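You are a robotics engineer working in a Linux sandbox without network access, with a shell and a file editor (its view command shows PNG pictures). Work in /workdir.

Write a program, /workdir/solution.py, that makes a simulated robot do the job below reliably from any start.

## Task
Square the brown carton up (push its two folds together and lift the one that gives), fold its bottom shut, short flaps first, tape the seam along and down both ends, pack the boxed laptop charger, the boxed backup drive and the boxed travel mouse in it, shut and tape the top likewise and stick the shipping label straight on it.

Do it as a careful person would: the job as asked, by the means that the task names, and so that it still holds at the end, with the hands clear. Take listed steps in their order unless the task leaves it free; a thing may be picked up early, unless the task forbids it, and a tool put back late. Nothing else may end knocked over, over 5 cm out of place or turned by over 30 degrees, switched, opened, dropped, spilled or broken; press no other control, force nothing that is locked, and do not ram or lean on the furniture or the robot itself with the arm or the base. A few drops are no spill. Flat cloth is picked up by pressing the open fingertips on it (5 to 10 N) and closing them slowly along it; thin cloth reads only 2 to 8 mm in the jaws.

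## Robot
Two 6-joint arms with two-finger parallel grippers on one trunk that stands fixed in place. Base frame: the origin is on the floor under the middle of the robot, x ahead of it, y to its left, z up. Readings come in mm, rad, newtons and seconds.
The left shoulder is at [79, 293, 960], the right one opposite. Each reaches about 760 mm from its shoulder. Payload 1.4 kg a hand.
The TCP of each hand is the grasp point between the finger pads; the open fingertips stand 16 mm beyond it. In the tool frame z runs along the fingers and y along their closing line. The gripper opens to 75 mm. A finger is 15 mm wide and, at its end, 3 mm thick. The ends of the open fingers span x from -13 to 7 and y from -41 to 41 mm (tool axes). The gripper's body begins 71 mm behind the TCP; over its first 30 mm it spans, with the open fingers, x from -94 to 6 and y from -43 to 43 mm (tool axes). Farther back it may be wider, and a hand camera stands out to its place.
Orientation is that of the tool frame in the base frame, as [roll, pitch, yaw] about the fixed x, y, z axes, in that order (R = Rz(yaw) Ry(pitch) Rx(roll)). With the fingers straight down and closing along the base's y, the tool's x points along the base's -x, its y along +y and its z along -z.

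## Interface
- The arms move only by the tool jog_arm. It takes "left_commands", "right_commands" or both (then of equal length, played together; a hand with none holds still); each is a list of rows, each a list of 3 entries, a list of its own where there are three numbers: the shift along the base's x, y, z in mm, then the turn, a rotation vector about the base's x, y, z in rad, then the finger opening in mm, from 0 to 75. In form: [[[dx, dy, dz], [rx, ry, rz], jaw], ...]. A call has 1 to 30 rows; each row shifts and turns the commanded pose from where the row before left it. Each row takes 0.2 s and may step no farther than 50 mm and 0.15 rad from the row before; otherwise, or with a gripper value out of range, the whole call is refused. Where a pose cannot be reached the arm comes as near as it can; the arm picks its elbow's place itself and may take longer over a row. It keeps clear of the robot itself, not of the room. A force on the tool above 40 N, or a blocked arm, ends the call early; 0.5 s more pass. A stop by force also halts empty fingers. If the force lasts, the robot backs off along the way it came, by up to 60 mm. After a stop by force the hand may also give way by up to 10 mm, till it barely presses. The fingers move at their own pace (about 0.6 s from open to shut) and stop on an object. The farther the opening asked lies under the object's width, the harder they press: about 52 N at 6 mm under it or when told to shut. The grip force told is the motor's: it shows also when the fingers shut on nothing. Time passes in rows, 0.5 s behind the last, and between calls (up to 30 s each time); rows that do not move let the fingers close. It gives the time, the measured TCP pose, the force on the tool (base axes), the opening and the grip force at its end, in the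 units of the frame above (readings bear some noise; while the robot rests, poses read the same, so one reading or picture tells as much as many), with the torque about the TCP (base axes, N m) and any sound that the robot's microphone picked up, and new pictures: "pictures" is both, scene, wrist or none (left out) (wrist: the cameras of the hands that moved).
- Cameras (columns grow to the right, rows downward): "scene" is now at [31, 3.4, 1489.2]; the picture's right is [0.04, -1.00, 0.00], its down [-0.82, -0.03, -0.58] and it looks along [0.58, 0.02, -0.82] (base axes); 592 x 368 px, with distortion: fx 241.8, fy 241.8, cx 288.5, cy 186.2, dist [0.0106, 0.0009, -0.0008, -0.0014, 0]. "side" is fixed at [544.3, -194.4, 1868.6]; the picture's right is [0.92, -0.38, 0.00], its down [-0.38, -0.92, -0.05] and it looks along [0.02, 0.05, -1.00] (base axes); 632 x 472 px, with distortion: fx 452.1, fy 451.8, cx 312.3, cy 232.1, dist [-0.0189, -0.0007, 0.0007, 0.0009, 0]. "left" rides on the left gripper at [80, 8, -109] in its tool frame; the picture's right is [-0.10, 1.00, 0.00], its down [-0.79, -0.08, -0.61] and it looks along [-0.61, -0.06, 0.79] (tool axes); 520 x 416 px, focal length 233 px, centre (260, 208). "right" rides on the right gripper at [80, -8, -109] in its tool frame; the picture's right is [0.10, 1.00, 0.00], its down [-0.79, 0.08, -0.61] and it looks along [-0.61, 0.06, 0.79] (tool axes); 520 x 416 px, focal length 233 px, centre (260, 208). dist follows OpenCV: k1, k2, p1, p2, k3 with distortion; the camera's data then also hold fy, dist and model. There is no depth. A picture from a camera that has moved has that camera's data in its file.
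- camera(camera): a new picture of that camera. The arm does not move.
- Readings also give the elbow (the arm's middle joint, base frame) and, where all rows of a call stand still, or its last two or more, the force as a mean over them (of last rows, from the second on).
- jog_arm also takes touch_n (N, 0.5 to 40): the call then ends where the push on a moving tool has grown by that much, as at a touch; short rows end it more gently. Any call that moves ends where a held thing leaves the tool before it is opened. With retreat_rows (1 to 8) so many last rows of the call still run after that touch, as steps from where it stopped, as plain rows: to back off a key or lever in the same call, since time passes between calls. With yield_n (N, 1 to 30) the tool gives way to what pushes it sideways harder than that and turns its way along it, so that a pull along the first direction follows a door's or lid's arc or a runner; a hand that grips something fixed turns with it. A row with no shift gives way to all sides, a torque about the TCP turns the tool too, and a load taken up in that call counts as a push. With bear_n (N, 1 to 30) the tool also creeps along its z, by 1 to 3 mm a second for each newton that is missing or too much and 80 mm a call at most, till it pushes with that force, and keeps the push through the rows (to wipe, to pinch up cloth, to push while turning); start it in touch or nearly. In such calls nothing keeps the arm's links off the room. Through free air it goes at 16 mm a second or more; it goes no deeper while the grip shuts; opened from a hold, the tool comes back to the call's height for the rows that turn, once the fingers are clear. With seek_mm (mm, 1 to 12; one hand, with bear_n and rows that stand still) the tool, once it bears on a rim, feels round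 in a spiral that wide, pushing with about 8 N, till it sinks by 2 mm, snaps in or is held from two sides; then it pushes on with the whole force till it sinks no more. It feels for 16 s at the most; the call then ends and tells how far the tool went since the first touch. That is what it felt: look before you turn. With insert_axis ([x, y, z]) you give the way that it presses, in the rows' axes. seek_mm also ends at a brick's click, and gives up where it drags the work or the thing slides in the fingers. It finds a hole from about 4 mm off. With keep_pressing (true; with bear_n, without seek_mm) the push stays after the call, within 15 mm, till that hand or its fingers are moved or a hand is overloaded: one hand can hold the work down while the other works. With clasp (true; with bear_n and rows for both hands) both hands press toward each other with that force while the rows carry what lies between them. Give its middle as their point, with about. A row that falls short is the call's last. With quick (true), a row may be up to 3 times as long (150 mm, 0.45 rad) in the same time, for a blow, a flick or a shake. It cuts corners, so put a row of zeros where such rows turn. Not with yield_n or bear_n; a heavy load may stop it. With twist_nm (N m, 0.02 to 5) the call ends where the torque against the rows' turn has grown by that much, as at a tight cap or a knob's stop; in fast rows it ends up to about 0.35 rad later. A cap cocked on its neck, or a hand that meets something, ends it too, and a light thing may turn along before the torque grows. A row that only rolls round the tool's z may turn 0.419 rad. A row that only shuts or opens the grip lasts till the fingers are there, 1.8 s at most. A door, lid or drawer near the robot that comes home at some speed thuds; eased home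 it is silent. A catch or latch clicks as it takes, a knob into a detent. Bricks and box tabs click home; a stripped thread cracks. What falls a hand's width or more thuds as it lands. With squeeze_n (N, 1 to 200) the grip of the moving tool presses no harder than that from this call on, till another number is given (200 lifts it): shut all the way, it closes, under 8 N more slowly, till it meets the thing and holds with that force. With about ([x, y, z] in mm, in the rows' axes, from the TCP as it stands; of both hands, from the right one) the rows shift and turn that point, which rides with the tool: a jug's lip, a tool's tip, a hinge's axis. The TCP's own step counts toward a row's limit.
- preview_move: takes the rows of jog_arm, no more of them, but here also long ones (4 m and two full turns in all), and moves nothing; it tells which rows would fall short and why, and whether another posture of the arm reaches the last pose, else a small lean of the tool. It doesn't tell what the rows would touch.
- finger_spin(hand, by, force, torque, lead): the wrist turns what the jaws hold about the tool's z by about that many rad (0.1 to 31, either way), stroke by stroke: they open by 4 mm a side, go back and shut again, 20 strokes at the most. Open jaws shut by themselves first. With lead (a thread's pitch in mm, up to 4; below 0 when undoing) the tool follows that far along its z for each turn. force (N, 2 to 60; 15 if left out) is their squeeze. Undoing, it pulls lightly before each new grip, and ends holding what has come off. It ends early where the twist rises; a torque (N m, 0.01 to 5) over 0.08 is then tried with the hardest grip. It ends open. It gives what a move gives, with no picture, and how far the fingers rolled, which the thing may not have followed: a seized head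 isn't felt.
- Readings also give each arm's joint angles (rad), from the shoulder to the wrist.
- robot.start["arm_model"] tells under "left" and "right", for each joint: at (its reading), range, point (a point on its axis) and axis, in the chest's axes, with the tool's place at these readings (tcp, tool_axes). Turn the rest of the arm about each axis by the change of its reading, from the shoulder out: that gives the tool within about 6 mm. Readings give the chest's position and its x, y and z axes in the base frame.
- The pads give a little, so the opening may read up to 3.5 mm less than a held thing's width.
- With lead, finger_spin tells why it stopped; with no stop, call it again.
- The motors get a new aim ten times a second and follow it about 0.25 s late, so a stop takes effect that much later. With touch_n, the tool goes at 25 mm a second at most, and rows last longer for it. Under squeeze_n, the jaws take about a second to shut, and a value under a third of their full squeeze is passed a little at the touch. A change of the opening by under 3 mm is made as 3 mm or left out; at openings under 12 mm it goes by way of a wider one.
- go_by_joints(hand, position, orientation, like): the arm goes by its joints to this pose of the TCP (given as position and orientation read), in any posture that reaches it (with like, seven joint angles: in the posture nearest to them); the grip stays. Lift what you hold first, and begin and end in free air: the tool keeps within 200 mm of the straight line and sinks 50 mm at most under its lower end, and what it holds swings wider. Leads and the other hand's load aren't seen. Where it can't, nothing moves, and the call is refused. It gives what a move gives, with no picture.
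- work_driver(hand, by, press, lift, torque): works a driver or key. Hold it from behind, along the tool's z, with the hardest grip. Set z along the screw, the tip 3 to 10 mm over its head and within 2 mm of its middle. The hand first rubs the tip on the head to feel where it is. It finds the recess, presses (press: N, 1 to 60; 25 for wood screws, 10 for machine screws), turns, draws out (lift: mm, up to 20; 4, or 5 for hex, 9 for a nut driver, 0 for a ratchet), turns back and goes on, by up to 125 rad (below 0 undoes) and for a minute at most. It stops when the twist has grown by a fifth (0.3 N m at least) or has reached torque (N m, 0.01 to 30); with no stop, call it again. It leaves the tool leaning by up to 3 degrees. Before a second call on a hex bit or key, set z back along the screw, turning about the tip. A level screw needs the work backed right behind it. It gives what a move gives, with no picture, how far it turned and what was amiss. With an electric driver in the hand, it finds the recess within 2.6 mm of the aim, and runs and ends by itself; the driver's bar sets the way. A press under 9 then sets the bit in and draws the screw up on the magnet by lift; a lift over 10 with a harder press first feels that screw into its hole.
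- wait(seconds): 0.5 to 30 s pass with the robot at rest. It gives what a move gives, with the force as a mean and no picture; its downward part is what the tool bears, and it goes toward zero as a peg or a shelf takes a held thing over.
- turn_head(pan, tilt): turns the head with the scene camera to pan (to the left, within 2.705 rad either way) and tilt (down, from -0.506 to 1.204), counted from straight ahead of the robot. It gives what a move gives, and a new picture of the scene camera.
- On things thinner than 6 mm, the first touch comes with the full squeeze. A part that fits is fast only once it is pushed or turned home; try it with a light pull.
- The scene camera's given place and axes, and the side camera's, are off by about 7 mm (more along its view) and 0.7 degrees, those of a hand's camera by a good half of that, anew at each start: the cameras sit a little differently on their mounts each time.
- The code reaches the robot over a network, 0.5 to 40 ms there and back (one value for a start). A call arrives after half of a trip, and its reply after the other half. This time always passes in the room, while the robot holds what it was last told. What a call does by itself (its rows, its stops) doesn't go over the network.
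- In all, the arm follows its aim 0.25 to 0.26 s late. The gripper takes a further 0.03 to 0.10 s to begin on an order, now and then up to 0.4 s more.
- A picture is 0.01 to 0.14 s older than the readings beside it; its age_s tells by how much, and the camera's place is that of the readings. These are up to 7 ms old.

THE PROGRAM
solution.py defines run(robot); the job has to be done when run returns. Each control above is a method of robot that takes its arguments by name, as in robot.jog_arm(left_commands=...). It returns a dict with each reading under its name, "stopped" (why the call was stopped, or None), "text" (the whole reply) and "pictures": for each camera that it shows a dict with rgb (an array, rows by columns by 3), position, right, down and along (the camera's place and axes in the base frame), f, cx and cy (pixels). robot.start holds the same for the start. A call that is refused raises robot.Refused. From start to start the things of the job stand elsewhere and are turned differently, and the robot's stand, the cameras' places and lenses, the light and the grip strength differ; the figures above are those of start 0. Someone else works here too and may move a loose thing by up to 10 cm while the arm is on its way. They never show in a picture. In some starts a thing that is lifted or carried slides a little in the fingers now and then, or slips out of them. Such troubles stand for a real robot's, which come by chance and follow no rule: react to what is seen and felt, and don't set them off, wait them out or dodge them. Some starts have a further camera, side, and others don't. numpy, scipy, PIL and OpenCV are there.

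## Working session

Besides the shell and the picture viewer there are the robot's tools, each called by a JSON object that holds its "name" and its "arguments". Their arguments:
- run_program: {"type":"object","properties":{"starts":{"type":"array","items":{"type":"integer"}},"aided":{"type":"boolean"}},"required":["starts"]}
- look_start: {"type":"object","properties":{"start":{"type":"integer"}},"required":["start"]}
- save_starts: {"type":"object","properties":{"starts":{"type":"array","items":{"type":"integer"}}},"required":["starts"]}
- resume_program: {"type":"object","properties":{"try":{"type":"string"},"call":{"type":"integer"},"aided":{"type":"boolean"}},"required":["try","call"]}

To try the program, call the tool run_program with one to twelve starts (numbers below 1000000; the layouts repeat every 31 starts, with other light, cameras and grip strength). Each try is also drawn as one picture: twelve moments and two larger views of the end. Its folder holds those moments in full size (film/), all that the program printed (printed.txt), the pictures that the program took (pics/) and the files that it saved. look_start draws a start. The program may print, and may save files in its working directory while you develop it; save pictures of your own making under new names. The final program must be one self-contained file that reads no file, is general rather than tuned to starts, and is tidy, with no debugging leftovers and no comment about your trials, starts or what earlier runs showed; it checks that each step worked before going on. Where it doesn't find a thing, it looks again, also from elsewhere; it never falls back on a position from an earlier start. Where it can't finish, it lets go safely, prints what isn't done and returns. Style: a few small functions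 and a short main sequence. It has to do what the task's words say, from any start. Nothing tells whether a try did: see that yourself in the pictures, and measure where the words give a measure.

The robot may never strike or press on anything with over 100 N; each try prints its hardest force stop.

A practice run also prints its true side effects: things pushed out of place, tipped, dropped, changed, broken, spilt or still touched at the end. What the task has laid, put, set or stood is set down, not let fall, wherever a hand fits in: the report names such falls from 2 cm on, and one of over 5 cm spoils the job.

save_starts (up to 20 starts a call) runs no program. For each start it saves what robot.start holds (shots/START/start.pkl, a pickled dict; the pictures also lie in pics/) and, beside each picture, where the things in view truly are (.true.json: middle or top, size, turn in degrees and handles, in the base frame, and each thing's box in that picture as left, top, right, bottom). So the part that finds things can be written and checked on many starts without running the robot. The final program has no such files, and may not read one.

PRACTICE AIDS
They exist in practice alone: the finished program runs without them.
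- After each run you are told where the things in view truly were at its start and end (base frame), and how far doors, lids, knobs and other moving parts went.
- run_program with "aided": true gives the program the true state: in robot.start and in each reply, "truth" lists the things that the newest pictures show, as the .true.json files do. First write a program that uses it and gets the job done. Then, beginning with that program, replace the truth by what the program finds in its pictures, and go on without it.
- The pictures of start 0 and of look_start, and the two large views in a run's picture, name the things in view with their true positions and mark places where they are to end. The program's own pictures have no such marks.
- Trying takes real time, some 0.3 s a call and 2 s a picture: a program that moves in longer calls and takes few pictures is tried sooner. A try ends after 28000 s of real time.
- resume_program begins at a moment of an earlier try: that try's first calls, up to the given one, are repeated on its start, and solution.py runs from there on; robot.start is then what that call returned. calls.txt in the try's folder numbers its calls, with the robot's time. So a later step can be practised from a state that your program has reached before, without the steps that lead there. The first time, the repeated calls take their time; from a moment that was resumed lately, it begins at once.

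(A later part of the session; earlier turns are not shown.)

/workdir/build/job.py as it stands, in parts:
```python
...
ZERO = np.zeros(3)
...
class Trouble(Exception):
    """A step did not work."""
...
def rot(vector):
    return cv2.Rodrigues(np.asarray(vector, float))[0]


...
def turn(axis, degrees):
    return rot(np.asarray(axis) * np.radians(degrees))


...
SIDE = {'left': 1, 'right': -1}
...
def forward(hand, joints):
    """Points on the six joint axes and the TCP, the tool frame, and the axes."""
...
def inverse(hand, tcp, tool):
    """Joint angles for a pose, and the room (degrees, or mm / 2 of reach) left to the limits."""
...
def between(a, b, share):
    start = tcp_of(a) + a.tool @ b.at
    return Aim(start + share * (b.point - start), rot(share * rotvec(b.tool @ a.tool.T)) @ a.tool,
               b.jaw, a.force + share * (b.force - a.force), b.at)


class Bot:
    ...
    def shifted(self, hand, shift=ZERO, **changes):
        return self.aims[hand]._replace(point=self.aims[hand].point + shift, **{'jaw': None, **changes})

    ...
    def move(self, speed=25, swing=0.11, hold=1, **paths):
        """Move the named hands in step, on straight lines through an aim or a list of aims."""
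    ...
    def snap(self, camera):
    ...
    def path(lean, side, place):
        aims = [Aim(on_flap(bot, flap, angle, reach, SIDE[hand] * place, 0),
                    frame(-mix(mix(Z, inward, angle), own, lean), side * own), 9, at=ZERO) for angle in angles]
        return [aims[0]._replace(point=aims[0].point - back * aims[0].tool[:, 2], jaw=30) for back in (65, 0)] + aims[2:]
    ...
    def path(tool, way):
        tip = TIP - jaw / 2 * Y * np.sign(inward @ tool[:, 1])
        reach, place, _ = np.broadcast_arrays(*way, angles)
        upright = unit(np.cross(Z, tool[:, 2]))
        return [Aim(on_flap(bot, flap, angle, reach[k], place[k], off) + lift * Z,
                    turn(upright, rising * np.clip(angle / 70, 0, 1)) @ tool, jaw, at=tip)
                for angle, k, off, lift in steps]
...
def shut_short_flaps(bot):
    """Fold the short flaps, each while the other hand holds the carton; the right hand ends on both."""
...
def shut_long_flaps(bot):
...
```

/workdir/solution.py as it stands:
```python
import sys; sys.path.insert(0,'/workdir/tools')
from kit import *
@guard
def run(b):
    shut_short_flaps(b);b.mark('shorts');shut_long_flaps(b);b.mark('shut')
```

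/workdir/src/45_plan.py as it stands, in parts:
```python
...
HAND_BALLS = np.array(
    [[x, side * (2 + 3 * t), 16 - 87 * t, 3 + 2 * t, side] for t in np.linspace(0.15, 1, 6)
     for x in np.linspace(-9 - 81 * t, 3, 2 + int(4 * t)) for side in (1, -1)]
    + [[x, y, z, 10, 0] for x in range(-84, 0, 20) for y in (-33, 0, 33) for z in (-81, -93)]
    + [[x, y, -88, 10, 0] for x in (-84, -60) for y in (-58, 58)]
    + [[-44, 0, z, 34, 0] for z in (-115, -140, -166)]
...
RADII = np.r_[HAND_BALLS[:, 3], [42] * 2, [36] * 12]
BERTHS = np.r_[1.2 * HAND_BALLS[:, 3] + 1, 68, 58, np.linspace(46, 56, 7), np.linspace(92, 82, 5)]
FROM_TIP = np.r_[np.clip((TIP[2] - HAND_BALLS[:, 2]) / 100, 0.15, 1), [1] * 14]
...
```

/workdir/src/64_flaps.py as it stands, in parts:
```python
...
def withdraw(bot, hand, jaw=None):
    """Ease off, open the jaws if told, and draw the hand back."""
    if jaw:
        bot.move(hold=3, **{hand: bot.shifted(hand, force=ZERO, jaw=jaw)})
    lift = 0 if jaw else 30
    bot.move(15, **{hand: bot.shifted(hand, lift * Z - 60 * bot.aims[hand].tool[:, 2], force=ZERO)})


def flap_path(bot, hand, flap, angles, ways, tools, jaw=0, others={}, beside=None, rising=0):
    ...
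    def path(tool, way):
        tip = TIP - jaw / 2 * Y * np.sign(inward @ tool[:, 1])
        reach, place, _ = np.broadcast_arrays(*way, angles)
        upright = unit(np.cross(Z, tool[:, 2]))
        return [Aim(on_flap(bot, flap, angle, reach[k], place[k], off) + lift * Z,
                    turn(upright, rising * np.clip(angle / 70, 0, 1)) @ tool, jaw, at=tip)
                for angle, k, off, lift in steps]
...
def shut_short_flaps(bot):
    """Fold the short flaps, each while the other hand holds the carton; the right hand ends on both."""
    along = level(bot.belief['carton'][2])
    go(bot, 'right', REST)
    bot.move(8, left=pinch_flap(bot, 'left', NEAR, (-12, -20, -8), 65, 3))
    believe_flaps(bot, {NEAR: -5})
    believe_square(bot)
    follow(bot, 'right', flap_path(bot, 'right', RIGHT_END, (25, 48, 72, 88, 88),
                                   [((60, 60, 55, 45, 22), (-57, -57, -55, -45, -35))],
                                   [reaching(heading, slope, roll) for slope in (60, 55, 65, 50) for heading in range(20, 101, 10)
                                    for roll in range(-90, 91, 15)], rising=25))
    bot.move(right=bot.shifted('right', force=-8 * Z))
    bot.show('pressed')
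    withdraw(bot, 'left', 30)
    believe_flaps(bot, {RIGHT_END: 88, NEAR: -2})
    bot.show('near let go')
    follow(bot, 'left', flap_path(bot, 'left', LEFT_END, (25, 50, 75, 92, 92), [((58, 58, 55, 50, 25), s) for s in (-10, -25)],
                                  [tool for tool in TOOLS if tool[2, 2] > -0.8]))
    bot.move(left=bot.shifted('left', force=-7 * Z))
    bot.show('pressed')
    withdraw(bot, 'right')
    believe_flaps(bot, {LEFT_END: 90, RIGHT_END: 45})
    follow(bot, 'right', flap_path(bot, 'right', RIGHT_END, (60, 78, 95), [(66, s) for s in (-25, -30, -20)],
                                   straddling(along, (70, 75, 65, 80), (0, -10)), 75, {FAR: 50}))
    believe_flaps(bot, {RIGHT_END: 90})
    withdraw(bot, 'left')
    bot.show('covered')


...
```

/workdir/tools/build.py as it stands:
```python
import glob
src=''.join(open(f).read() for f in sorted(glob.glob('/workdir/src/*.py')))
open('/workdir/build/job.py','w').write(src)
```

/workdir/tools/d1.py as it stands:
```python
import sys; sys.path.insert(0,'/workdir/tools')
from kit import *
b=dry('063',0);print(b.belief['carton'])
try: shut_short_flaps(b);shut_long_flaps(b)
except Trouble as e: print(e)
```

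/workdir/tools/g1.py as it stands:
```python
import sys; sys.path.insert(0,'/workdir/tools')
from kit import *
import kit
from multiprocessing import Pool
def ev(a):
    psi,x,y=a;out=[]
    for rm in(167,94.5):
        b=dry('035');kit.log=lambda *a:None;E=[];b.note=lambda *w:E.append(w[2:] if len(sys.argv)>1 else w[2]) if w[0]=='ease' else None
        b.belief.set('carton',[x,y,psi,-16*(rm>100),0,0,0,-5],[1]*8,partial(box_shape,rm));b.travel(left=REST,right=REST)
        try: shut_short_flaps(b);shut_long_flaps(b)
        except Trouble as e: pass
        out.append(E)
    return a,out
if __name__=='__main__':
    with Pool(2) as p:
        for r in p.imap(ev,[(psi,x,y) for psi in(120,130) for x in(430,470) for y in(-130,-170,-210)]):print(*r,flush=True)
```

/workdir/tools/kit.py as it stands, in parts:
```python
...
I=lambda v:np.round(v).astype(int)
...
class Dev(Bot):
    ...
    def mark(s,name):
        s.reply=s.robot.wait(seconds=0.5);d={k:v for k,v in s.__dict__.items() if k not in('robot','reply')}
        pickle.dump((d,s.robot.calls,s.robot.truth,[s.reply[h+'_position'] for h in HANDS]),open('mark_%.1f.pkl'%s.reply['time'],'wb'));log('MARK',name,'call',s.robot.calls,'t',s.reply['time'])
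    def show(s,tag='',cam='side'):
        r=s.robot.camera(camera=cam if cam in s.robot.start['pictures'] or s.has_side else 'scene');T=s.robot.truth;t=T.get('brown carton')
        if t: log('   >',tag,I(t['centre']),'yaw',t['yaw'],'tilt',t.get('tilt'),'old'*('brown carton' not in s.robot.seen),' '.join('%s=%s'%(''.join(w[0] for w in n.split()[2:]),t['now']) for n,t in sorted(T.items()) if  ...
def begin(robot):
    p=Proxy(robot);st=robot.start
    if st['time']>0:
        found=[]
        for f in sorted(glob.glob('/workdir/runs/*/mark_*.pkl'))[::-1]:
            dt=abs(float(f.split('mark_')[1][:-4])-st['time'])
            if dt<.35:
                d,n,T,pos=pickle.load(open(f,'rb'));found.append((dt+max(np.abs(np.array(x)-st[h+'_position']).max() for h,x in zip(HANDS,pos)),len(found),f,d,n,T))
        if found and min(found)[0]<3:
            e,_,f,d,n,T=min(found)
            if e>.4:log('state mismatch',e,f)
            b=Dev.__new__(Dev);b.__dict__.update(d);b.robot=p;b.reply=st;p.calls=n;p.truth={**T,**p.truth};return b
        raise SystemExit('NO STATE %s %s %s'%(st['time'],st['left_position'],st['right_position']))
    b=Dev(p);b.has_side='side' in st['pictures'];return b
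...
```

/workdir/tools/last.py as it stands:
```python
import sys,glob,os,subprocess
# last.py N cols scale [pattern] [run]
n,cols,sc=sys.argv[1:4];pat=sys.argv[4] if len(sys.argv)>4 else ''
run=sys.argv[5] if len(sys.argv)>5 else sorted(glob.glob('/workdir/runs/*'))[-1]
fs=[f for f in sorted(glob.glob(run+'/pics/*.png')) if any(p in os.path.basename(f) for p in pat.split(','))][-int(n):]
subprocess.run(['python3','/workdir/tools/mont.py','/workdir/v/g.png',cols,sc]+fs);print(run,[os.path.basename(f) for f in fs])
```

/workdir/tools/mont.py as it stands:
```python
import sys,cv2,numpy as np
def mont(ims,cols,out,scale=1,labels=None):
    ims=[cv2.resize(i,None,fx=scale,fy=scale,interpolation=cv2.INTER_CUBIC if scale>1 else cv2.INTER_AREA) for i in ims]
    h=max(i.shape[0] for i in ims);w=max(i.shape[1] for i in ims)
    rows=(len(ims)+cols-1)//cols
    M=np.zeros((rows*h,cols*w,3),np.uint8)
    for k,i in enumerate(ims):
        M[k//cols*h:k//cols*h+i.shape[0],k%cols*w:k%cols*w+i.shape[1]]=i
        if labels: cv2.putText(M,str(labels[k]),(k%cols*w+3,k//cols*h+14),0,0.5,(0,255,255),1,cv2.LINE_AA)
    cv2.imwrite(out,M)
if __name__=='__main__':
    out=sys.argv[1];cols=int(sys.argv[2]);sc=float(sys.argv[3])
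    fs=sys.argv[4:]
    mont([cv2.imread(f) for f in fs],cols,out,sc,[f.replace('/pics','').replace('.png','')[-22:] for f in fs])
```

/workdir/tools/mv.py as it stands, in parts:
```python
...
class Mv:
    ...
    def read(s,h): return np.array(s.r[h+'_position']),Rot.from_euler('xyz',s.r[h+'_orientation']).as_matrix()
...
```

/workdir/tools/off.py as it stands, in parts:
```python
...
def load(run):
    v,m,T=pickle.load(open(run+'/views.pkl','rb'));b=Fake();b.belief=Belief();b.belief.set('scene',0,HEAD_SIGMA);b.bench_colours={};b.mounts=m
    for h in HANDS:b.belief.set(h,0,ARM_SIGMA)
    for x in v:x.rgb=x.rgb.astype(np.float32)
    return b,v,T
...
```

```bash
cd /workdir && cat > tools/d2.py <<'EOF'
import sys; sys.path.insert(0,'/workdir/tools')
from kit import *
q=np.loadtxt(sorted(glob.glob('runs/*'))[-1]+'/q.txt')
for h,k in(('left',1),('right',0)):
    r=q[q[:,0]==k][-1];print(h,np.round(r[1:7],2));print(I(forward(h,r[1:7])[0]).tolist());print(forward(h,r[1:7])[1].T.round(2).tolist())
EOF
python3 tools/d2.py; python3 tools/last.py 2 2 0.8 side
```

```text
left [1.1 0.7 1.1 0.8 1.8 0. ]
[[60, 300, 960], [69, 282, 960], [147, 138, 1167], [266, -84, 1184], [287, -122, 1124], [303, -136, 1096], [345, -158, 966]]
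[[-0.41, 0.7, -0.59], [0.79, 0.6, 0.16], [0.46, -0.4, -0.79]]
right [ 0.2  0.6  1.3  1.3  1.4 -1.2]
[[60, -300, 960], [80, -297, 960], [226, -271, 1178], [474, -227, 1161], [474, -227, 1087], [473, -223, 1052], [461, -247, 916]]
[[-0.17, -0.98, -0.13], [-0.98, 0.17, 0.05], [-0.03, 0.14, -0.99]]
/workdir/runs/073_start1 ['161_side.png', '164_side.png']
```

View /workdir/v/g.png

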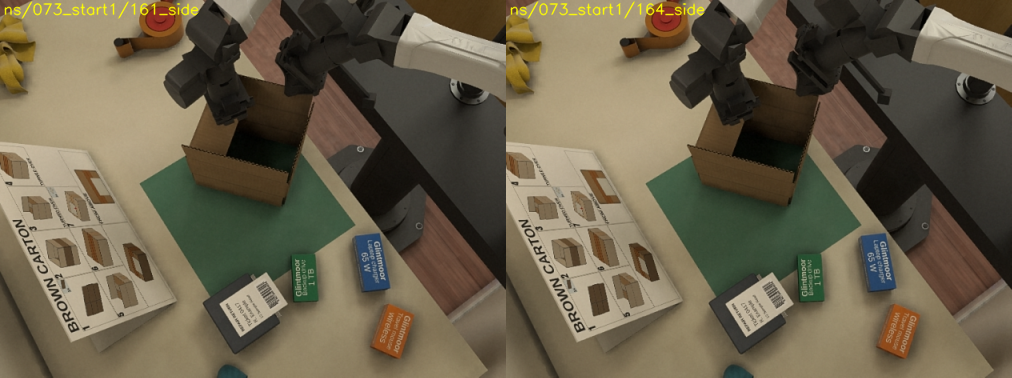

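```bash
cd /workdir && ls -t tools | head -8; ls runs/072_start1 runs/070_start1; cat runs/072_start1/solution.py 2>/dev/null | head -40; cat $(ls -t tools/*.py | sed -n 3p) | head -50
```

```text
d2.py
d1.py
parts.py
sol
g1.py
__pycache__
kit.py
s6.py
runs/070_start1:
calls.txt
film
film.png
log.txt
printed.txt
pv.pkl
q.txt
solution.py

runs/072_start1:
calls.txt
film
film.png
log.txt
printed.txt
q.txt
solution.py
import sys; sys.path.insert(0,'/workdir/tools')
from kit import *
@guard
def run(b):
    b.travel(left=REST,right=REST)
    a=Aim(np.array([740,250,1050.]),reaching(0,20),30);b.travel(left=a);log(inverse('left',tcp_of(a),a.tool)[1])
    def j(rows):
        r=b.robot.jog_arm(left_commands=[[[x,0,0],[0,0,0],30] for x in rows],pictures='none');log(rows,r['left_position'],r['stopped'],[l for l in r['text'].split('\n') if 'reach' in l])
    j([0]);j([20]*6);j([0]);j([-20]*6);j([20]*9+[-20]*9);j([0])
import sys,re; sys.path.insert(0,'/workdir/tools')
from kit import *
n=len(HAND_BALLS);fing=HAND_BALLS[:,4]!=0;cam=(HAND_BALLS[:,0]>=0)&(HAND_BALLS[:,2]<-100);rack=abs(HAND_BALLS[:,1])==58;mot=HAND_BALLS[:,3]==34
def parts(h,q,j):
    C,room=balls(h,aim_of(h,q),j);P=forward(h,q)[0];z=lambda k:np.zeros(k);R=RADII
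    body=~(fing|cam|rack|mot)
    return dict(fing=(C[:n][fing],R[:n][fing]),body=(C[:n][body],R[:n][body]),cam=(C[:n][cam],R[:n][cam]),mot=(C[:n][mot],R[:n][mot]),wrist=(np.linspace(P[3],P[4],4),z(4)),fore=(np.linspace(P[2],P[3],12),z(12)),upper=(np.linspace(P[1],P[2],12),z(12)))
for run in sys.argv[1:]:
    Q=np.loadtxt(glob.glob('/workdir/runs/%s*/q.txt'%run)[0])
    l=[q for q in Q if q[0]==1][-1][1:7];r=[q for q in Q if q[0]==0][-1][1:7]
    A,B=parts('left',l,0),parts('right',r,0);print(list(A))
    print(I([[(cdist(a[0],b[0])-a[1][:,None]-b[1]).min() for b in B.values()] for a in A.values()]))
```

```bash
cd /workdir && cat runs/070_start1/solution.py; tail -5 runs/073_start1/calls.txt | cut -c1-200; python3 tools/parts.py 073 071 068 066
```

```text
import sys; sys.path.insert(0,'/workdir/tools')
from kit import *
@guard
def run(b):
    b.travel(left=REST,right=REST)
    rng=np.random.default_rng(0);out=[]
    ra=aim_of('right',np.radians([14.7,40,65,78,90,-70.5]));la=aim_of('left',np.radians([61.8,32.3,79.2,25,102.9,-0.6]))
    for rr,rj in((0,0),(90,0),(0,75)):
      b.travel(left=REST)
      b.travel(right=Aim(ra.point+20*Z,ra.tool@turn(Z,rr),rj))
      for roll,jaw in((0,30),(-90,0),(0,75)):
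        s=Aim(la.point+[-30,130,20],la.tool@turn(Z,roll),jaw);b.travel(left=s)
        for n in range(12):
            d=(np.array([30,-130,0])+rng.uniform(-1,1,3)*[70,0,70])/16
            r=b.robot.preview_move(left_commands=[[d.tolist(),[0,0,0],float(jaw)]]*30)
            out.append((b.sent['left'],b.sent['right'],jaw,rj,d,r['text']))
    pickle.dump(out,open('pv.pkl','wb'))
129 277.1 s jog_arm
130 277.1 s camera
131 278.5 s jog_arm
132 279.4 s jog_arm
133 279.4 s camera
['fing', 'body', 'cam', 'mot', 'wrist', 'fore', 'upper']
[[107  74 125  85 122 104 171]
 [121  81 131  79 113  95 134]
 [188 153 218 171 211 178 198]
 [147 108 162 115 150 108 136]
 [225 186 238 184 215 145 170]
 [286 248 301 236 254 178 191]
 [473 445 522 463 490 416 416]]
['fing', 'body', 'cam', 'mot', 'wrist', 'fore', 'upper']
[[106  73 119  83 120 101 160]
 [117  76 117  69 103  90 123]
 [183 147 209 163 200 166 186]
 [143 104 152 106 141  93 120]
 [220 180 225 171 204 128 154]
 [280 241 284 219 239 159 175]
 [462 432 505 439 468 402 403]]
['fing', 'body', 'cam', 'mot', 'wrist', 'fore', 'upper']
[[108  79 127  92 134 103 150]
 [125  85 127  82 118  96 117]
 [185 151 215 169 212 179 191]
 [149 111 161 119 155 108 129]
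 [225 186 237 187 221 146 163]
 [283 245 297 236 264 181 190]
 [491 461 533 467 494 424 424]]
['fing', 'body', 'cam', 'mot', 'wrist', 'fore', 'upper']
[[108  79 127  92 134 103 150]
 [125  85 127  82 118  96 117]
 [185 151 215 169 212 179 191]
 [149 111 161 119 155 108 129]
 [225 186 237 187 221 146 163]
 [283 245 297 236 264 181 190]
 [491 461 533 467 494 424 424]]
```

```bash
cd /workdir && tools/sol <<'EOF'
shut=job.withdraw
def w(bot,hand,jaw=None):
    bot.move(hold=3, **{hand: bot.shifted(hand, force=ZERO, jaw=jaw)});b.mark('probe');raise Trouble('stop')
job.withdraw=w
try: shut_short_flaps(b)
except Trouble: pass
rng=np.random.default_rng(0);out=[]
for n in range(150):
    k=30;dl=rng.normal(size=3)*[2,2,2.5]+[0,-.5,0];sl=rng.normal(size=3)*.012*(n%3>0)
    dr=rng.normal(size=3)*1.5*(n%2);sr=rng.normal(size=3)*.012*(n%2)
    jl=float(rng.choice([2,30,75]))
    r=b.robot.preview_move(left_commands=[[dl.tolist(),sl.tolist(),jl]]*k,right_commands=[[dr.tolist(),sr.tolist(),0.]]*k)
    out.append((b.sent['left'],b.sent['right'],jl,dl,sl,dr,sr,r['text']))
pickle.dump(out,open('pv.pkl','wb'))
EOF
```

```text
(no output)
```

{"name": "resume_program", "arguments": {"try": "063_start1", "call": 119, "aided": true}}

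```text
start 1: the program ran to its end; ended at 282 s after 163 calls; force stops 0; side effects: carton right bottom is still touched; carton front bottom is still touched; picture: runs/074_start1/film.png
truly, at the start (base frame, mm): brown carton middle [450.0, -115.0, 742.0], turned -90.0 degrees; boxed laptop charger middle [350.0, 186.0, 757.0], turned 62.0 degrees; brown carton inside top [410.0, -115.0, 818.0], turned -90.0 degrees; boxed backup drive middle [489.0, 132.0, 752.0], turned -122.0 degrees; boxed travel mouse middle [402.0, 323.0, 758.0], turned 32.0 degrees; shipping label middle [614.0, 120.0, 815.0], turned -90.0 degrees; brown carton left bottom flap middle [370.0, -85.0, 748.0], turned to 0.0 degrees (shut 90.0, open 0.0); brown carton front bottom flap middle [366.0, -115.0, 742.0], turned to 0.0 degrees (shut 90.0, open 0.0); brown carton left wall middle [450.0, -85.0, 748.0], turned to 2.0 degrees (shut 90.0, open 0.0); brown carton back bottom flap middle [366.0, -265.0, 751.0], turned to 0.0 degrees (shut 90.0, open 0.0); brown carton back wall middle [450.0, -265.0, 751.0], turned to 178.0 degrees (shut 90.0, open 0.0); brown carton left top flap middle [530.0, -85.0, 748.0], turned to 0.0 degrees (shut 90.0, open 0.0); brown carton front top flap middle [534.0, -115.0, 742.0], turned to 0.0 degrees (shut 90.0, open 0.0); brown carton back top flap middle [534.0, -265.0, 751.0], turned to 0.0 degrees (shut 90.0, open 0.0); label feeder middle [640.0, 120.0, 777.0], turned -90.0 degrees
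truly, at the end (base frame, mm): brown carton middle [381.0, -203.0, 862.0], turned -50.0 degrees; boxed laptop charger middle [350.0, 186.0, 757.0], turned 62.0 degrees; brown carton inside top [440.0, -153.0, 901.0], turned -50.0 degrees; boxed backup drive middle [489.0, 132.0, 752.0], turned -122.0 degrees; boxed travel mouse middle [402.0, 323.0, 758.0], turned 32.0 degrees; shipping label middle [614.0, 120.0, 815.0], turned -90.0 degrees; brown carton right bottom flap middle [487.0, -207.0, 903.0], turned to 90.8 degrees (shut 90.0, open 0.0); brown carton front bottom flap middle [379.0, -205.0, 946.0], turned to -4.4 degrees (shut 90.0, open 0.0); brown carton right wall middle [511.0, -237.0, 861.0], turned to 87.4 degrees (shut 90.0, open 0.0); brown carton left bottom flap middle [373.0, -75.0, 942.0], turned to 0.0 degrees (shut 90.0, open 0.0); brown carton left wall middle [372.0, -74.0, 862.0], turned to 87.4 degrees (shut 90.0, open 0.0); brown carton back bottom flap middle [506.0, -106.0, 945.0], turned to -6.9 degrees (shut 90.0, open 0.0); brown carton right top flap middle [511.0, -237.0, 781.0], turned to 0.2 degrees (shut 90.0, open 0.0); brown carton back wall middle [502.0, -108.0, 862.0], turned to 92.6 degrees (shut 90.0, open 0.0); brown carton front top flap middle [380.0, -204.0, 778.0], turned to -2.3 degrees (shut 90.0, open 0.0); brown carton back top flap middle [502.0, -108.0, 778.0], turned to 0.1 degrees (shut 90.0, open 0.0)
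truly, parts that move: brown carton left bottom flap turns from 90 (shut) to 0 (open) degrees: 0 at the start, 0 to 0 on the way, 0 at the end; brown carton front bottom flap turns from 90 (shut) to 0 (open) degrees: 0 at the start, -8.4 to 0 on the way, -4.4 at the end; brown carton left wall turns from 90 (shut) to 0 (open) degrees: 2 at the start, 2 to 87.4 on the way, 87.4 at the end; brown carton back bottom flap turns from 90 (shut) to 0 (open) degrees: 0 at the start, -6.9 to 0 on the way, -6.9 at the end; brown carton back wall turns from 90 (shut) to 0 (open) degrees: 178 at the start, 92.6 to 178 on the way, 92.6 at the end; brown carton left top flap turns from 90 (shut) to 0 (open) degrees: 0 at the start, 0 to 0 on the way, -0 at the end; brown carton front top flap turns from 90 (shut) to 0 (open) degrees: 0 at the start, -3.3 to 1.5 on the way, -2.3 at the end; brown carton back top flap turns from 90 (shut) to 0 (open) degrees: 0 at the start, -0.2 to 0.1 on the way, 0.1 at the end
```

```bash
cd /workdir && python3 - <<'EOF'
import pickle,glob,re
o=pickle.load(open(sorted(glob.glob('runs/*'))[-1]+'/pv.pkl','rb'))
print(sum('other arm' in x[-1] for x in o),len(o))
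for x in o[:4]: print(x[-1][:500],'\n--')
EOF
```

```text
36 150
every row is in reach 
--
right hand would fall short: row 15, 17, 19, 21, 23, 25, 27, 29 (row 15: joint 4 at its end (1 is at the shoulder); short by 5.0 mm and 0.017 rad; no clear posture reaches the last pose from here; it does with the tool turned by [0.035, -0.262, 0.035] rad about the base axes) 
--
every row is in reach 
--
right hand would fall short: row 7, 16, 23, 25, 30 (row 7: joint 4 at its end (1 is at the shoulder); short by 3.0 mm and 0.035 rad; no clear posture reaches the last pose from here) 
--
```

```bash
cd /workdir && cat > tools/fitcaps.py <<'EOF'
import sys,re; sys.path.insert(0,'/workdir/tools')
from kit import *
from scipy.optimize import least_squares
D=[]
for s,r,jl,jr,d,t in pickle.load(open('runs/070_start1/pv.pkl','rb')): D.append((s,r,jl,d,ZERO,ZERO,ZERO,t))
D+=pickle.load(open('runs/074_start1/pv.pkl','rb'))
def frames(h,p,R):
    q,room=inverse(h,p,R);side=SIDE[h];P=forward(h,q)[0]
    axes=np.array([-side*Z,Y,Y,Y,side*Z,-side*X]);M=np.eye(3);out=[]
    for j,a in enumerate(q-np.array([0,0,np.pi/2,0,np.pi/2,0])):
        M=M@rot(axes[j]*a);out.append(np.c_[M,P[j]])
    return np.array(out),room
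B=[];F=[]
for s,r,jl,dl,sl,dr,sr,t in D:
    at=lambda k:(frames('left',s[0]+k*dl,rot(k*sl)@s[1]),frames('right',r[0]+k*dr,rot(k*sr)@r[1]))
    ms=re.findall(r'(left|right) hand would fall short[^(]*\(row (\d+): ([^;]*); short by ([\d.]+) mm',t)
    k=min([int(m[1]) for m in ms]+[31])
    first=[m for m in ms if int(m[1])==k]
    if first and 'other arm' in first[0][2]:
        (a,ra),(c,rc)=at(k-.5)
        if min(ra,rc)>0 and k>1:B.append((a,c,jl))
        elif k==1: continue
    for kk in {max(0,k-1),max(0,k-6)}:
        (a,ra),(c,rc)=at(kk)
        if min(ra,rc)>0:F.append((a,c,jl))
print(len(B),len(F))
pickle.dump((B,F),open('/tmp/bf.pkl','wb'))
for name,S in(('B',B[-30:]),):
  for a,c,j in S:
    L=a[:,:,3];R=c[:,:,3];up=np.linspace(R[1],R[2],20);fo=np.linspace(R[2],R[3],20)
    mot=L[5]+a[5][:,:3]@[30,0,0];bod=L[5]+a[5][:,:3]@[65,0,0]
    print(int(j),[int(cdist([p],u).min()) for u in(up,fo) for p in(L[3],L[4],L[5],mot,bod)])
EOF
python3 tools/fitcaps.py
```

```text
109 448
75 [204, 164, 157, 157, 164, 196, 143, 126, 117, 114]
30 [188, 162, 165, 174, 188, 178, 141, 136, 138, 146]
75 [190, 162, 164, 171, 183, 182, 146, 141, 142, 150]
75 [173, 153, 162, 174, 191, 162, 132, 132, 138, 150]
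30 [225, 221, 233, 245, 261, 165, 128, 122, 122, 129]
2 [179, 157, 163, 173, 188, 167, 136, 134, 139, 150]
75 [177, 151, 155, 164, 179, 161, 121, 115, 117, 127]
2 [194, 171, 171, 173, 179, 168, 125, 114, 112, 119]
75 [172, 150, 158, 169, 186, 160, 128, 126, 131, 143]
2 [307, 283, 278, 277, 280, 233, 172, 144, 124, 106]
30 [163, 148, 161, 177, 198, 147, 120, 123, 131, 145]
75 [190, 163, 166, 174, 187, 180, 143, 138, 139, 147]
30 [180, 156, 162, 171, 187, 167, 132, 129, 132, 143]
30 [278, 254, 239, 230, 224, 230, 171, 141, 118, 95]
75 [190, 163, 166, 174, 187, 180, 143, 137, 138, 145]
2 [182, 157, 158, 165, 178, 162, 121, 113, 114, 125]
75 [163, 150, 162, 177, 198, 142, 114, 116, 125, 141]
30 [194, 166, 169, 176, 189, 184, 147, 141, 142, 149]
2 [172, 152, 160, 171, 188, 158, 126, 124, 129, 141]
75 [186, 161, 165, 173, 187, 174, 141, 138, 141, 151]
75 [177, 155, 161, 172, 188, 164, 130, 128, 132, 143]
75 [179, 157, 162, 173, 190, 156, 117, 111, 114, 126]
2 [180, 157, 162, 171, 187, 168, 136, 133, 137, 148]
30 [179, 159, 165, 174, 189, 167, 137, 136, 141, 153]
2 [152, 140, 151, 164, 182, 128, 107, 115, 128, 148]
75 [189, 163, 165, 171, 183, 180, 146, 141, 143, 152]
30 [170, 151, 157, 167, 183, 148, 111, 108, 113, 127]
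30 [184, 159, 163, 172, 186, 175, 142, 139, 141, 151]
75 [182, 156, 160, 170, 185, 168, 129, 123, 124, 133]
2 [194, 166, 166, 171, 181, 181, 144, 137, 137, 145]
```

```bash
cd /workdir && cat > tools/fitcaps2.py <<'EOF'
import sys,re; sys.path.insert(0,'/workdir/tools')
from kit import *
from scipy.optimize import least_squares
B,F=pickle.load(open('/tmp/bf.pkl','rb'))
def pts(a):
    L=a[:,:,3];ax=a[5][:,:3]@X
    return np.vstack([L[3],L[4],L[5],L[5]+ax*30,L[5]+ax*60,L[5]+ax*90,np.linspace(L[3],L[2],7)[1:],np.linspace(L[2],L[1],5)[1:]])
DB=np.array([cdist(pts(a),pts(c)) for a,c,j in B]);DF=np.array([cdist(pts(a),pts(c)) for a,c,j in F])
def rad(p):return np.r_[p[:6],np.interp(range(6),[0,3,5],p[6:9]),np.interp(range(4),[0,3],p[9:11])]
def gap(D,p):r=rad(p);return (D-r[:,None]-r).min((1,2))
p0=np.array([50,60,60,60,50,30,45,50,85,90,80.])
f=lambda p:np.r_[gap(DB,p),np.minimum(gap(DF,p),0)*.5,(p-p0)*.03]
s=least_squares(f,p0,loss='soft_l1',f_scale=3);print(s.x,np.percentile(gap(DB,s.x),[0,5,25,50,75,95,100]),np.percentile(gap(DF,s.x),[0,5,25]))
r=rad(s.x);from collections import Counter
print(Counter(np.unravel_index((d-r[:,None]-r).argmin(),d.shape) for d in DB).most_common(12))
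EOF
python3 tools/fitcaps2.py | sed 's/np.int64//g'
```

```text
[ 12.7  20.   53.9  35.6  19.6  18.   11.6  51.1 100.9  78.5  59.4] [-21.8 -15.8  -2.9   3.4   8.4  12.7  25. ] [-47.6 -13.2   7.5]
[(((2), (11)), 72), (((5), (2)), 12), (((2), (10)), 11), (((2), (5)), 4), (((2), (2)), 3), (((2), (8)), 2), (((2), (12)), 2), (((5), (3)), 1), (((5), (11)), 1), (((2), (3)), 1)]
```

```bash
cd /workdir && python3 - <<'EOF'
s=open('src/45_plan.py').read()
s=s.replace("BERTHS = np.r_[1.2 * HAND_BALLS[:, 3] + 1, 68, 58, np.linspace(46, 56, 7), np.linspace(92, 82, 5)]","BERTHS = np.r_[np.maximum(HAND_BALLS[:, 3] + 4, 1.65 * HAND_BALLS[:, 3] - 1), 50, 46, 46, 46, 50, 56, 70, 90, 112,\n               112, 90, 80, 80, 80]")
open('src/45_plan.py','w').write(s)
s=open('src/64_flaps.py').read()
s=s.replace("turn(upright, rising * np.clip(angle / 70, 0, 1)) @ tool","turn(upright, rising * np.clip(angle / 70, 0, 1) * (reach[k] / reach[0]) ** 2) @ tool")
s=s.replace("[((60, 60, 55, 45, 22), (-57, -57, -55, -45, -35))]","[((60, 60, 55, 45, 22), (-57, -57, -55, -40, -15))]")
open('src/64_flaps.py','w').write(s)
EOF
python3 tools/build.py; python3 tools/d1.py; grep ease /tmp/log.txt; OMP_NUM_THREADS=1 python3 tools/g1.py
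```

```text
[ 448.2 -175.9  130.6  -16.8   -0.     0.7   -0.5   -3.9]
   # ease left 14 (-49, 50, 1)
   # ease right 8 (70, 65, 0)
   # ease left 20 (-40, 50, -90)
   # ease right 7 (41, 70, 0)
   # ease left 3 (-51, 20, -4)
   # ease left 15 (-39, 40, 0)
   # ease right 18 (80, 70, -30)
   # ease left 3 (-48, 30, 2)
   # ease left 15 (-49, 40, 0)
(120, 430, -130) [[14, 10, 20, 7, 3, 15, 20, 3, 20], [14, 12, 20, 7, -4]]
(120, 430, -170) [[14, 10, 20, 7, 3, 15, 20, 3, 20], [14, 10, 20, 7, 3, 15, 20, 3, 20]]
(120, 430, -210) [[14, 9, 20, 7, 3, 15, 20, 3, 20], [14, 10, 20, 7, 3, 15, 20, 3, 20]]
(120, 470, -130) [[14, 9, 20, 7, 3, 15, 20, 3, 20], [14, 10, 20, 7, 1, 15, 20, 3, 20]]
(120, 470, -170) [[14, 9, 20, 7, 3, 15, 20, 3, 20], [14, 10, 20, 7, 3, 15, 20, 3, 20]]
(120, 470, -210) [[14, 8, 20, 7, 3, 15, 20, 3, 20], [14, 10, 20, 7, 3, 15, 20, 3, 20]]
(130, 430, -130) [[14, 9, 20, 7, 3, 15, 20, 3, 20], [14, 8, 20, 7, 0, 15, 20, 3, 20]]
(130, 430, -170) [[14, 9, 20, 7, 3, 15, 20, 3, 14], [14, 10, 20, 7, 3, 15, 20, 3, -15]]
(130, 430, -210) [[13, 6, 20, 7, 3, 15, 20, 3, -16], [14, 10, 20, 7, 3, 15, 20, 3, -17]]
(130, 470, -130) [[14, 6, 20, 7, 3, 15, 17, 3, 20], [14, 10, 20, 7, 3, 15, 20, 3, 18]]
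(130, 470, -170) [[14, 6, 20, 7, 3, 15, 18, 3, 14], [14, 9, 20, 7, 3, 15, 20, 3, 12]]
(130, 470, -210) [[13, 7, 20, 7, 3, 15, 17, 3, 16], [14, 8, 20, 7, 3, 15, 20, 3, 0]]
```

```bash
cd /workdir && tools/sol <<'EOF'
shut_short_flaps(b);b.mark('shorts');shut_long_flaps(b);b.mark('shut')
EOF
```

```text
(no output)
```

{"name": "resume_program", "arguments": {"try": "063_start1", "call": 119, "aided": true}}

```text
start 1: the program ran to its end; ended at 310 s after 31 calls; force stops 0; side effects: carton left bottom is still touched; carton front bottom is still touched; picture: runs/075_start1/film.png
truly, at the start (base frame, mm): brown carton middle [450.0, -115.0, 742.0], turned -90.0 degrees; boxed laptop charger middle [350.0, 186.0, 757.0], turned 62.0 degrees; brown carton inside top [410.0, -115.0, 818.0], turned -90.0 degrees; boxed backup drive middle [489.0, 132.0, 752.0], turned -122.0 degrees; boxed travel mouse middle [402.0, 323.0, 758.0], turned 32.0 degrees; shipping label middle [614.0, 120.0, 815.0], turned -90.0 degrees; brown carton left bottom flap middle [370.0, -85.0, 748.0], turned to 0.0 degrees (shut 90.0, open 0.0); brown carton front bottom flap middle [366.0, -115.0, 742.0], turned to 0.0 degrees (shut 90.0, open 0.0); brown carton left wall middle [450.0, -85.0, 748.0], turned to 2.0 degrees (shut 90.0, open 0.0); brown carton back bottom flap middle [366.0, -265.0, 751.0], turned to 0.0 degrees (shut 90.0, open 0.0); brown carton back wall middle [450.0, -265.0, 751.0], turned to 178.0 degrees (shut 90.0, open 0.0); brown carton left top flap middle [530.0, -85.0, 748.0], turned to 0.0 degrees (shut 90.0, open 0.0); brown carton front top flap middle [534.0, -115.0, 742.0], turned to 0.0 degrees (shut 90.0, open 0.0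); brown carton back top flap middle [534.0, -265.0, 751.0], turned to 0.0 degrees (shut 90.0, open 0.0); label feeder middle [640.0, 120.0, 777.0], turned -90.0 degrees
truly, at the end (base frame, mm): brown carton middle [413.0, -229.0, 861.0], turned -50.0 degrees; boxed laptop charger middle [350.0, 186.0, 757.0], turned 62.0 degrees; brown carton inside top [471.0, -180.0, 901.0], turned -50.0 degrees; boxed backup drive middle [489.0, 132.0, 752.0], turned -122.0 degrees; boxed travel mouse middle [402.0, 323.0, 758.0], turned 32.0 degrees; shipping label middle [614.0, 120.0, 815.0], turned -90.0 degrees; brown carton front bottom flap middle [415.0, -227.0, 945.0], turned to 4.4 degrees (shut 90.0, open 0.0); brown carton left bottom flap middle [407.0, -104.0, 941.0], turned to 0.2 degrees (shut 90.0, open 0.0); brown carton left wall middle [407.0, -104.0, 861.0], turned to 84.1 degrees (shut 90.0, open 0.0); brown carton right bottom flap middle [527.0, -241.0, 924.0], turned to 56.8 degrees (shut 90.0, open 0.0); brown carton back bottom flap middle [542.0, -140.0, 945.0], turned to -5.0 degrees (shut 90.0, open 0.0); brown carton back wall middle [539.0, -142.0, 861.0], turned to 95.9 degrees (shut 90.0, open 0.0); brown carton front top flap middle [413.0, -229.0, 778.0], turned to -0.3 degrees (shut 90.0, open 0.0); brown carton left top flap middle [407.0, -104.0, 782.0], turned to -0.0 degrees (shut 90.0, open 0.0); brown carton right wall middle [545.0, -267.0, 861.0], turned to 84.1 degrees (shut 90.0, open 0.0); brown carton back top flap middle [539.0, -142.0, 778.0], turned to 0.4 degrees (shut 90.0, open 0.0)
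truly, parts that move: brown carton left bottom flap turns from 90 (shut) to 0 (open) degrees: 0 at the start, 0 to 1.5 on the way, 0.2 at the end; brown carton front bottom flap turns from 90 (shut) to 0 (open) degrees: 0 at the start, -9.1 to 4.4 on the way, 4.4 at the end; brown carton left wall turns from 90 (shut) to 0 (open) degrees: 2 at the start, 2 to 87.4 on the way, 84.1 at the end; brown carton back bottom flap turns from 90 (shut) to 0 (open) degrees: 0 at the start, -5 to 0 on the way, -5 at the end; brown carton back wall turns from 90 (shut) to 0 (open) degrees: 178 at the start, 92.6 to 178 on the way, 95.9 at the end; brown carton left top flap turns from 90 (shut) to 0 (open) degrees: 0 at the start, 0 to 0 on the way, -0 at the end; brown carton front top flap turns from 90 (shut) to 0 (open) degrees: 0 at the start, -5.2 to 1.5 on the way, -0.3 at the end; brown carton back top flap turns from 90 (shut) to 0 (open) degrees: 0 at the start, -0.2 to 0.4 on the way, 0.4 at the end
```

```bash
cd /workdir && tools/lg 90 150 | grep -v '^go:' | tail -n +6
```

```text
 # ease right 6 (70, 60, 30)
follow:1116 275 r [452 -231 909] e [-28 0 3] [0 6 -1] F [-6 -1 6] g0 
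 > right [386 -200 861] yaw -49 tilt 90 bbf=-5 fbf=-9.1 ftf=-4.9 lw=87.4 rbf=86.1 
shut_shor:1138 276 r [454 -231 903] e [-27 0 -3] [0 5 -1] F [-4 0 6] g0 
 > pressed [386 -200 861] yaw -49 tilt 90 bbf=-5 fbf=-9 ftf=-4.9 lw=87.4 rbf=92.2 
withdraw:1083 278 l [336 -167 971] e [1 4 0] [1 0 0] F [0 0 0] g30 
withdraw:1085 279 l [308 -148 1016] e [3 -2 -1] [0 0 -1] F [2 -1 0] g30 
 > near let go [392 -198 862] yaw -51 tilt 90 bbf=-5 fbf=-5.9 ftf=-4.8 lw=87.4 rbf=93.7 
 # ease left 20 (-40, 50, -90)
follow:1116 290 l [362 -111 900] e [-2 0 -4] [1 1 -1] F [0 -2 1] g0 
 > left [418 -226 861] yaw -52 tilt 90 bbf=-5 fbf=-2.4 lw=87.4 rbf=97.1 
shut_shor:1145 291 l [353 -94 884] e [-11 17 -20] [5 3 -1] F [0 1 0] g0 
 > pressed [418 -226 861] yaw -52 tilt 90 bbf=-5 fbf=-2.4 lw=87.4 rbf=97.1 
withdraw:1085 293 r [470 -260 984] e [-1 -3 -5] [-1 0 0] F [1 1 0] g0 
 # ease right 7 (41, 70, 0)
follow:1116 299 r [449 -202 911] e [5 2 11] [1 -2 1] F [-1 1 18] g75 
 > right [413 -229 861] yaw -50 tilt 90 bbf=-5 fbf=3.9 lw=84 rbf=56.8 
withdraw:1085 301 l [335 -88 981] e [0 -1 1] [0 0 -1] F [0 0 -1] g0 
 > covered [413 -229 861] yaw -50 tilt 90 bbf=-5 fbf=4.2 lw=84.1 rbf=56.8 
MARK shorts call 146 t 302.0
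 # ease left 3 (-51, 20, -4)
pinch_fla:1073 308 l [439 -38 964] e [-3 2 -1] [1 0 0] F [-2 1 0] g30 
pinch_fla:1074 310 l [439 -38 965] e [-3 2 0] [1 0 0] F [-1 1 0] g0 
FAILED Trouble('the flap is not in the fingers') [('run', 5), ('shut_long_flaps', 1158), ('pinch_flap', 1075)]
 > [413 -229 861] yaw -50 tilt 90 bbf=-5 fbf=4.4 lw=84.1 rbf=56.8 
```

```bash
cd /workdir && cat > tools/crop.py <<'EOF'
import sys,glob,os,cv2,numpy as np
# crop.py N cols x0 y0 x1 y1 scale [pattern] [run]
n,cols,x0,y0,x1,y1=map(int,sys.argv[1:7]);sc=float(sys.argv[7]);pat=sys.argv[8] if len(sys.argv)>8 else 'side'
run=sys.argv[9] if len(sys.argv)>9 else sorted(glob.glob('/workdir/runs/*'))[-1]
fs=[f for f in sorted(glob.glob(run+'/pics/*.png')) if any(p in os.path.basename(f) for p in pat.split(','))][-n:]
ims=[cv2.putText(cv2.resize(cv2.convertScaleAbs(cv2.imread(f)[y0:y1,x0:x1],alpha=1.4),None,fx=sc,fy=sc,interpolation=cv2.INTER_CUBIC),os.path.basename(f)[:-4],(3,14),0,.5,(0,255,255)) for f in fs]
ims+=[ims[0]*0]*(-len(ims)%cols)
cv2.imwrite('/workdir/v/g.png',np.vstack([np.hstack(ims[i:i+cols]) for i in range(0,len(ims),cols)]))
EOF
python3 tools/crop.py 8 4 190 30 450 290 1.2
```

```text
(no output)
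```

View /workdir/v/g.png

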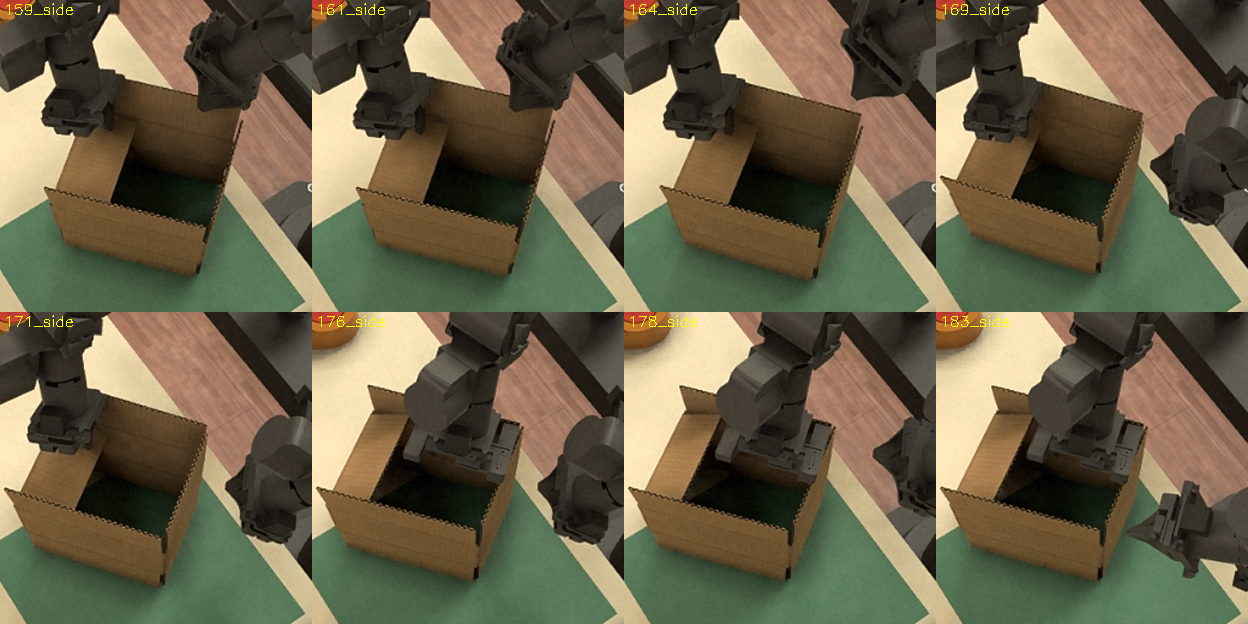

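```bash
cd /workdir && grep -A3 -B6 '> left' runs/063_start1/log.txt | cut -c1-140 | sed -E 's/ +/ /g' | head -14; python3 - <<'EOF'
s=open('src/64_flaps.py').read()
s=s.replace("(25, 48, 72, 88, 88),\n                                   [((60, 60, 55, 45, 22), (-57, -57, -55, -40, -15))]","(25, 48, 72, 90),\n                                   [((55, 55, 50, 45), (-57, -57, -55, -50))]")
s=s.replace(" * (reach[k] / reach[0]) ** 2) @ tool",") @ tool").replace("rising=25","rising=12")
s=s.replace("    bot.move(right=bot.shifted('right', force=-8 * Z))\n    bot.show('pressed')\n    withdraw(bot, 'left', 30)","    withdraw(bot, 'left', 30)")
s=s.replace("    bot.show('near let go')\n","    bot.show('near let go');bot.mark('x')\n")
open('src/64_flaps.py','w').write(s)
EOF
tools/sol <<'EOF'
old=job.follow
def f(bot,hand,aims):
    if hand=='right': return old(bot,hand,aims)
    go(bot,hand,aims[0]);bot.move(12,left=aims[1:3]);bot.show()
    for s in(.25,.5,.75,1):
        bot.move(12,left=between(aims[2],aims[3],s));bot.show();bot.snap('left')
    raise Trouble('x')
job.follow=f
shut_short_flaps(b)
EOF
```

```text
withdraw:1083 279 l [ 308 -149 1002] e [-1 -3 -1] [ 0 0 -1] F [ 1 -1 0] g30 
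 > near let go [ 378 -206 861] yaw -49.0 tilt 90 bbf=-4.2 fbf=-4.8 lw=92.7 rbf=65.9 
 # ease left 16 (-40, 40, -90)
go:783 284 l [ 302 -70 1133] e [ 3 -1 3] [ 0 -1 0] F [ 1 -2 2] g30 
go:784 286 l [ 334 -64 1003] e [-1 6 0] [1 0 0] F [ 0 -1 1] g0 
follow:1108 290 l [ 388 -130 902] e [1 1 3] [0 0 0] F [-1 0 2] g0 
 > left [ 406 -250 861] yaw -47.0 tilt 90 bbf=-7.5 lbf=3.5 lw=85.0 rbf=38.2 
withdraw:1083 292 r [ 419 -236 1008] e [-1 -2 -3] [0 0 0] F [-1 1 -2] g0 
 # ease right 8 (41, 70, 0)
go:784 294 r [ 472 -246 1016] e [ 0 -2 0] [ 0 -1 1] F [-2 0 -2] g75 
```

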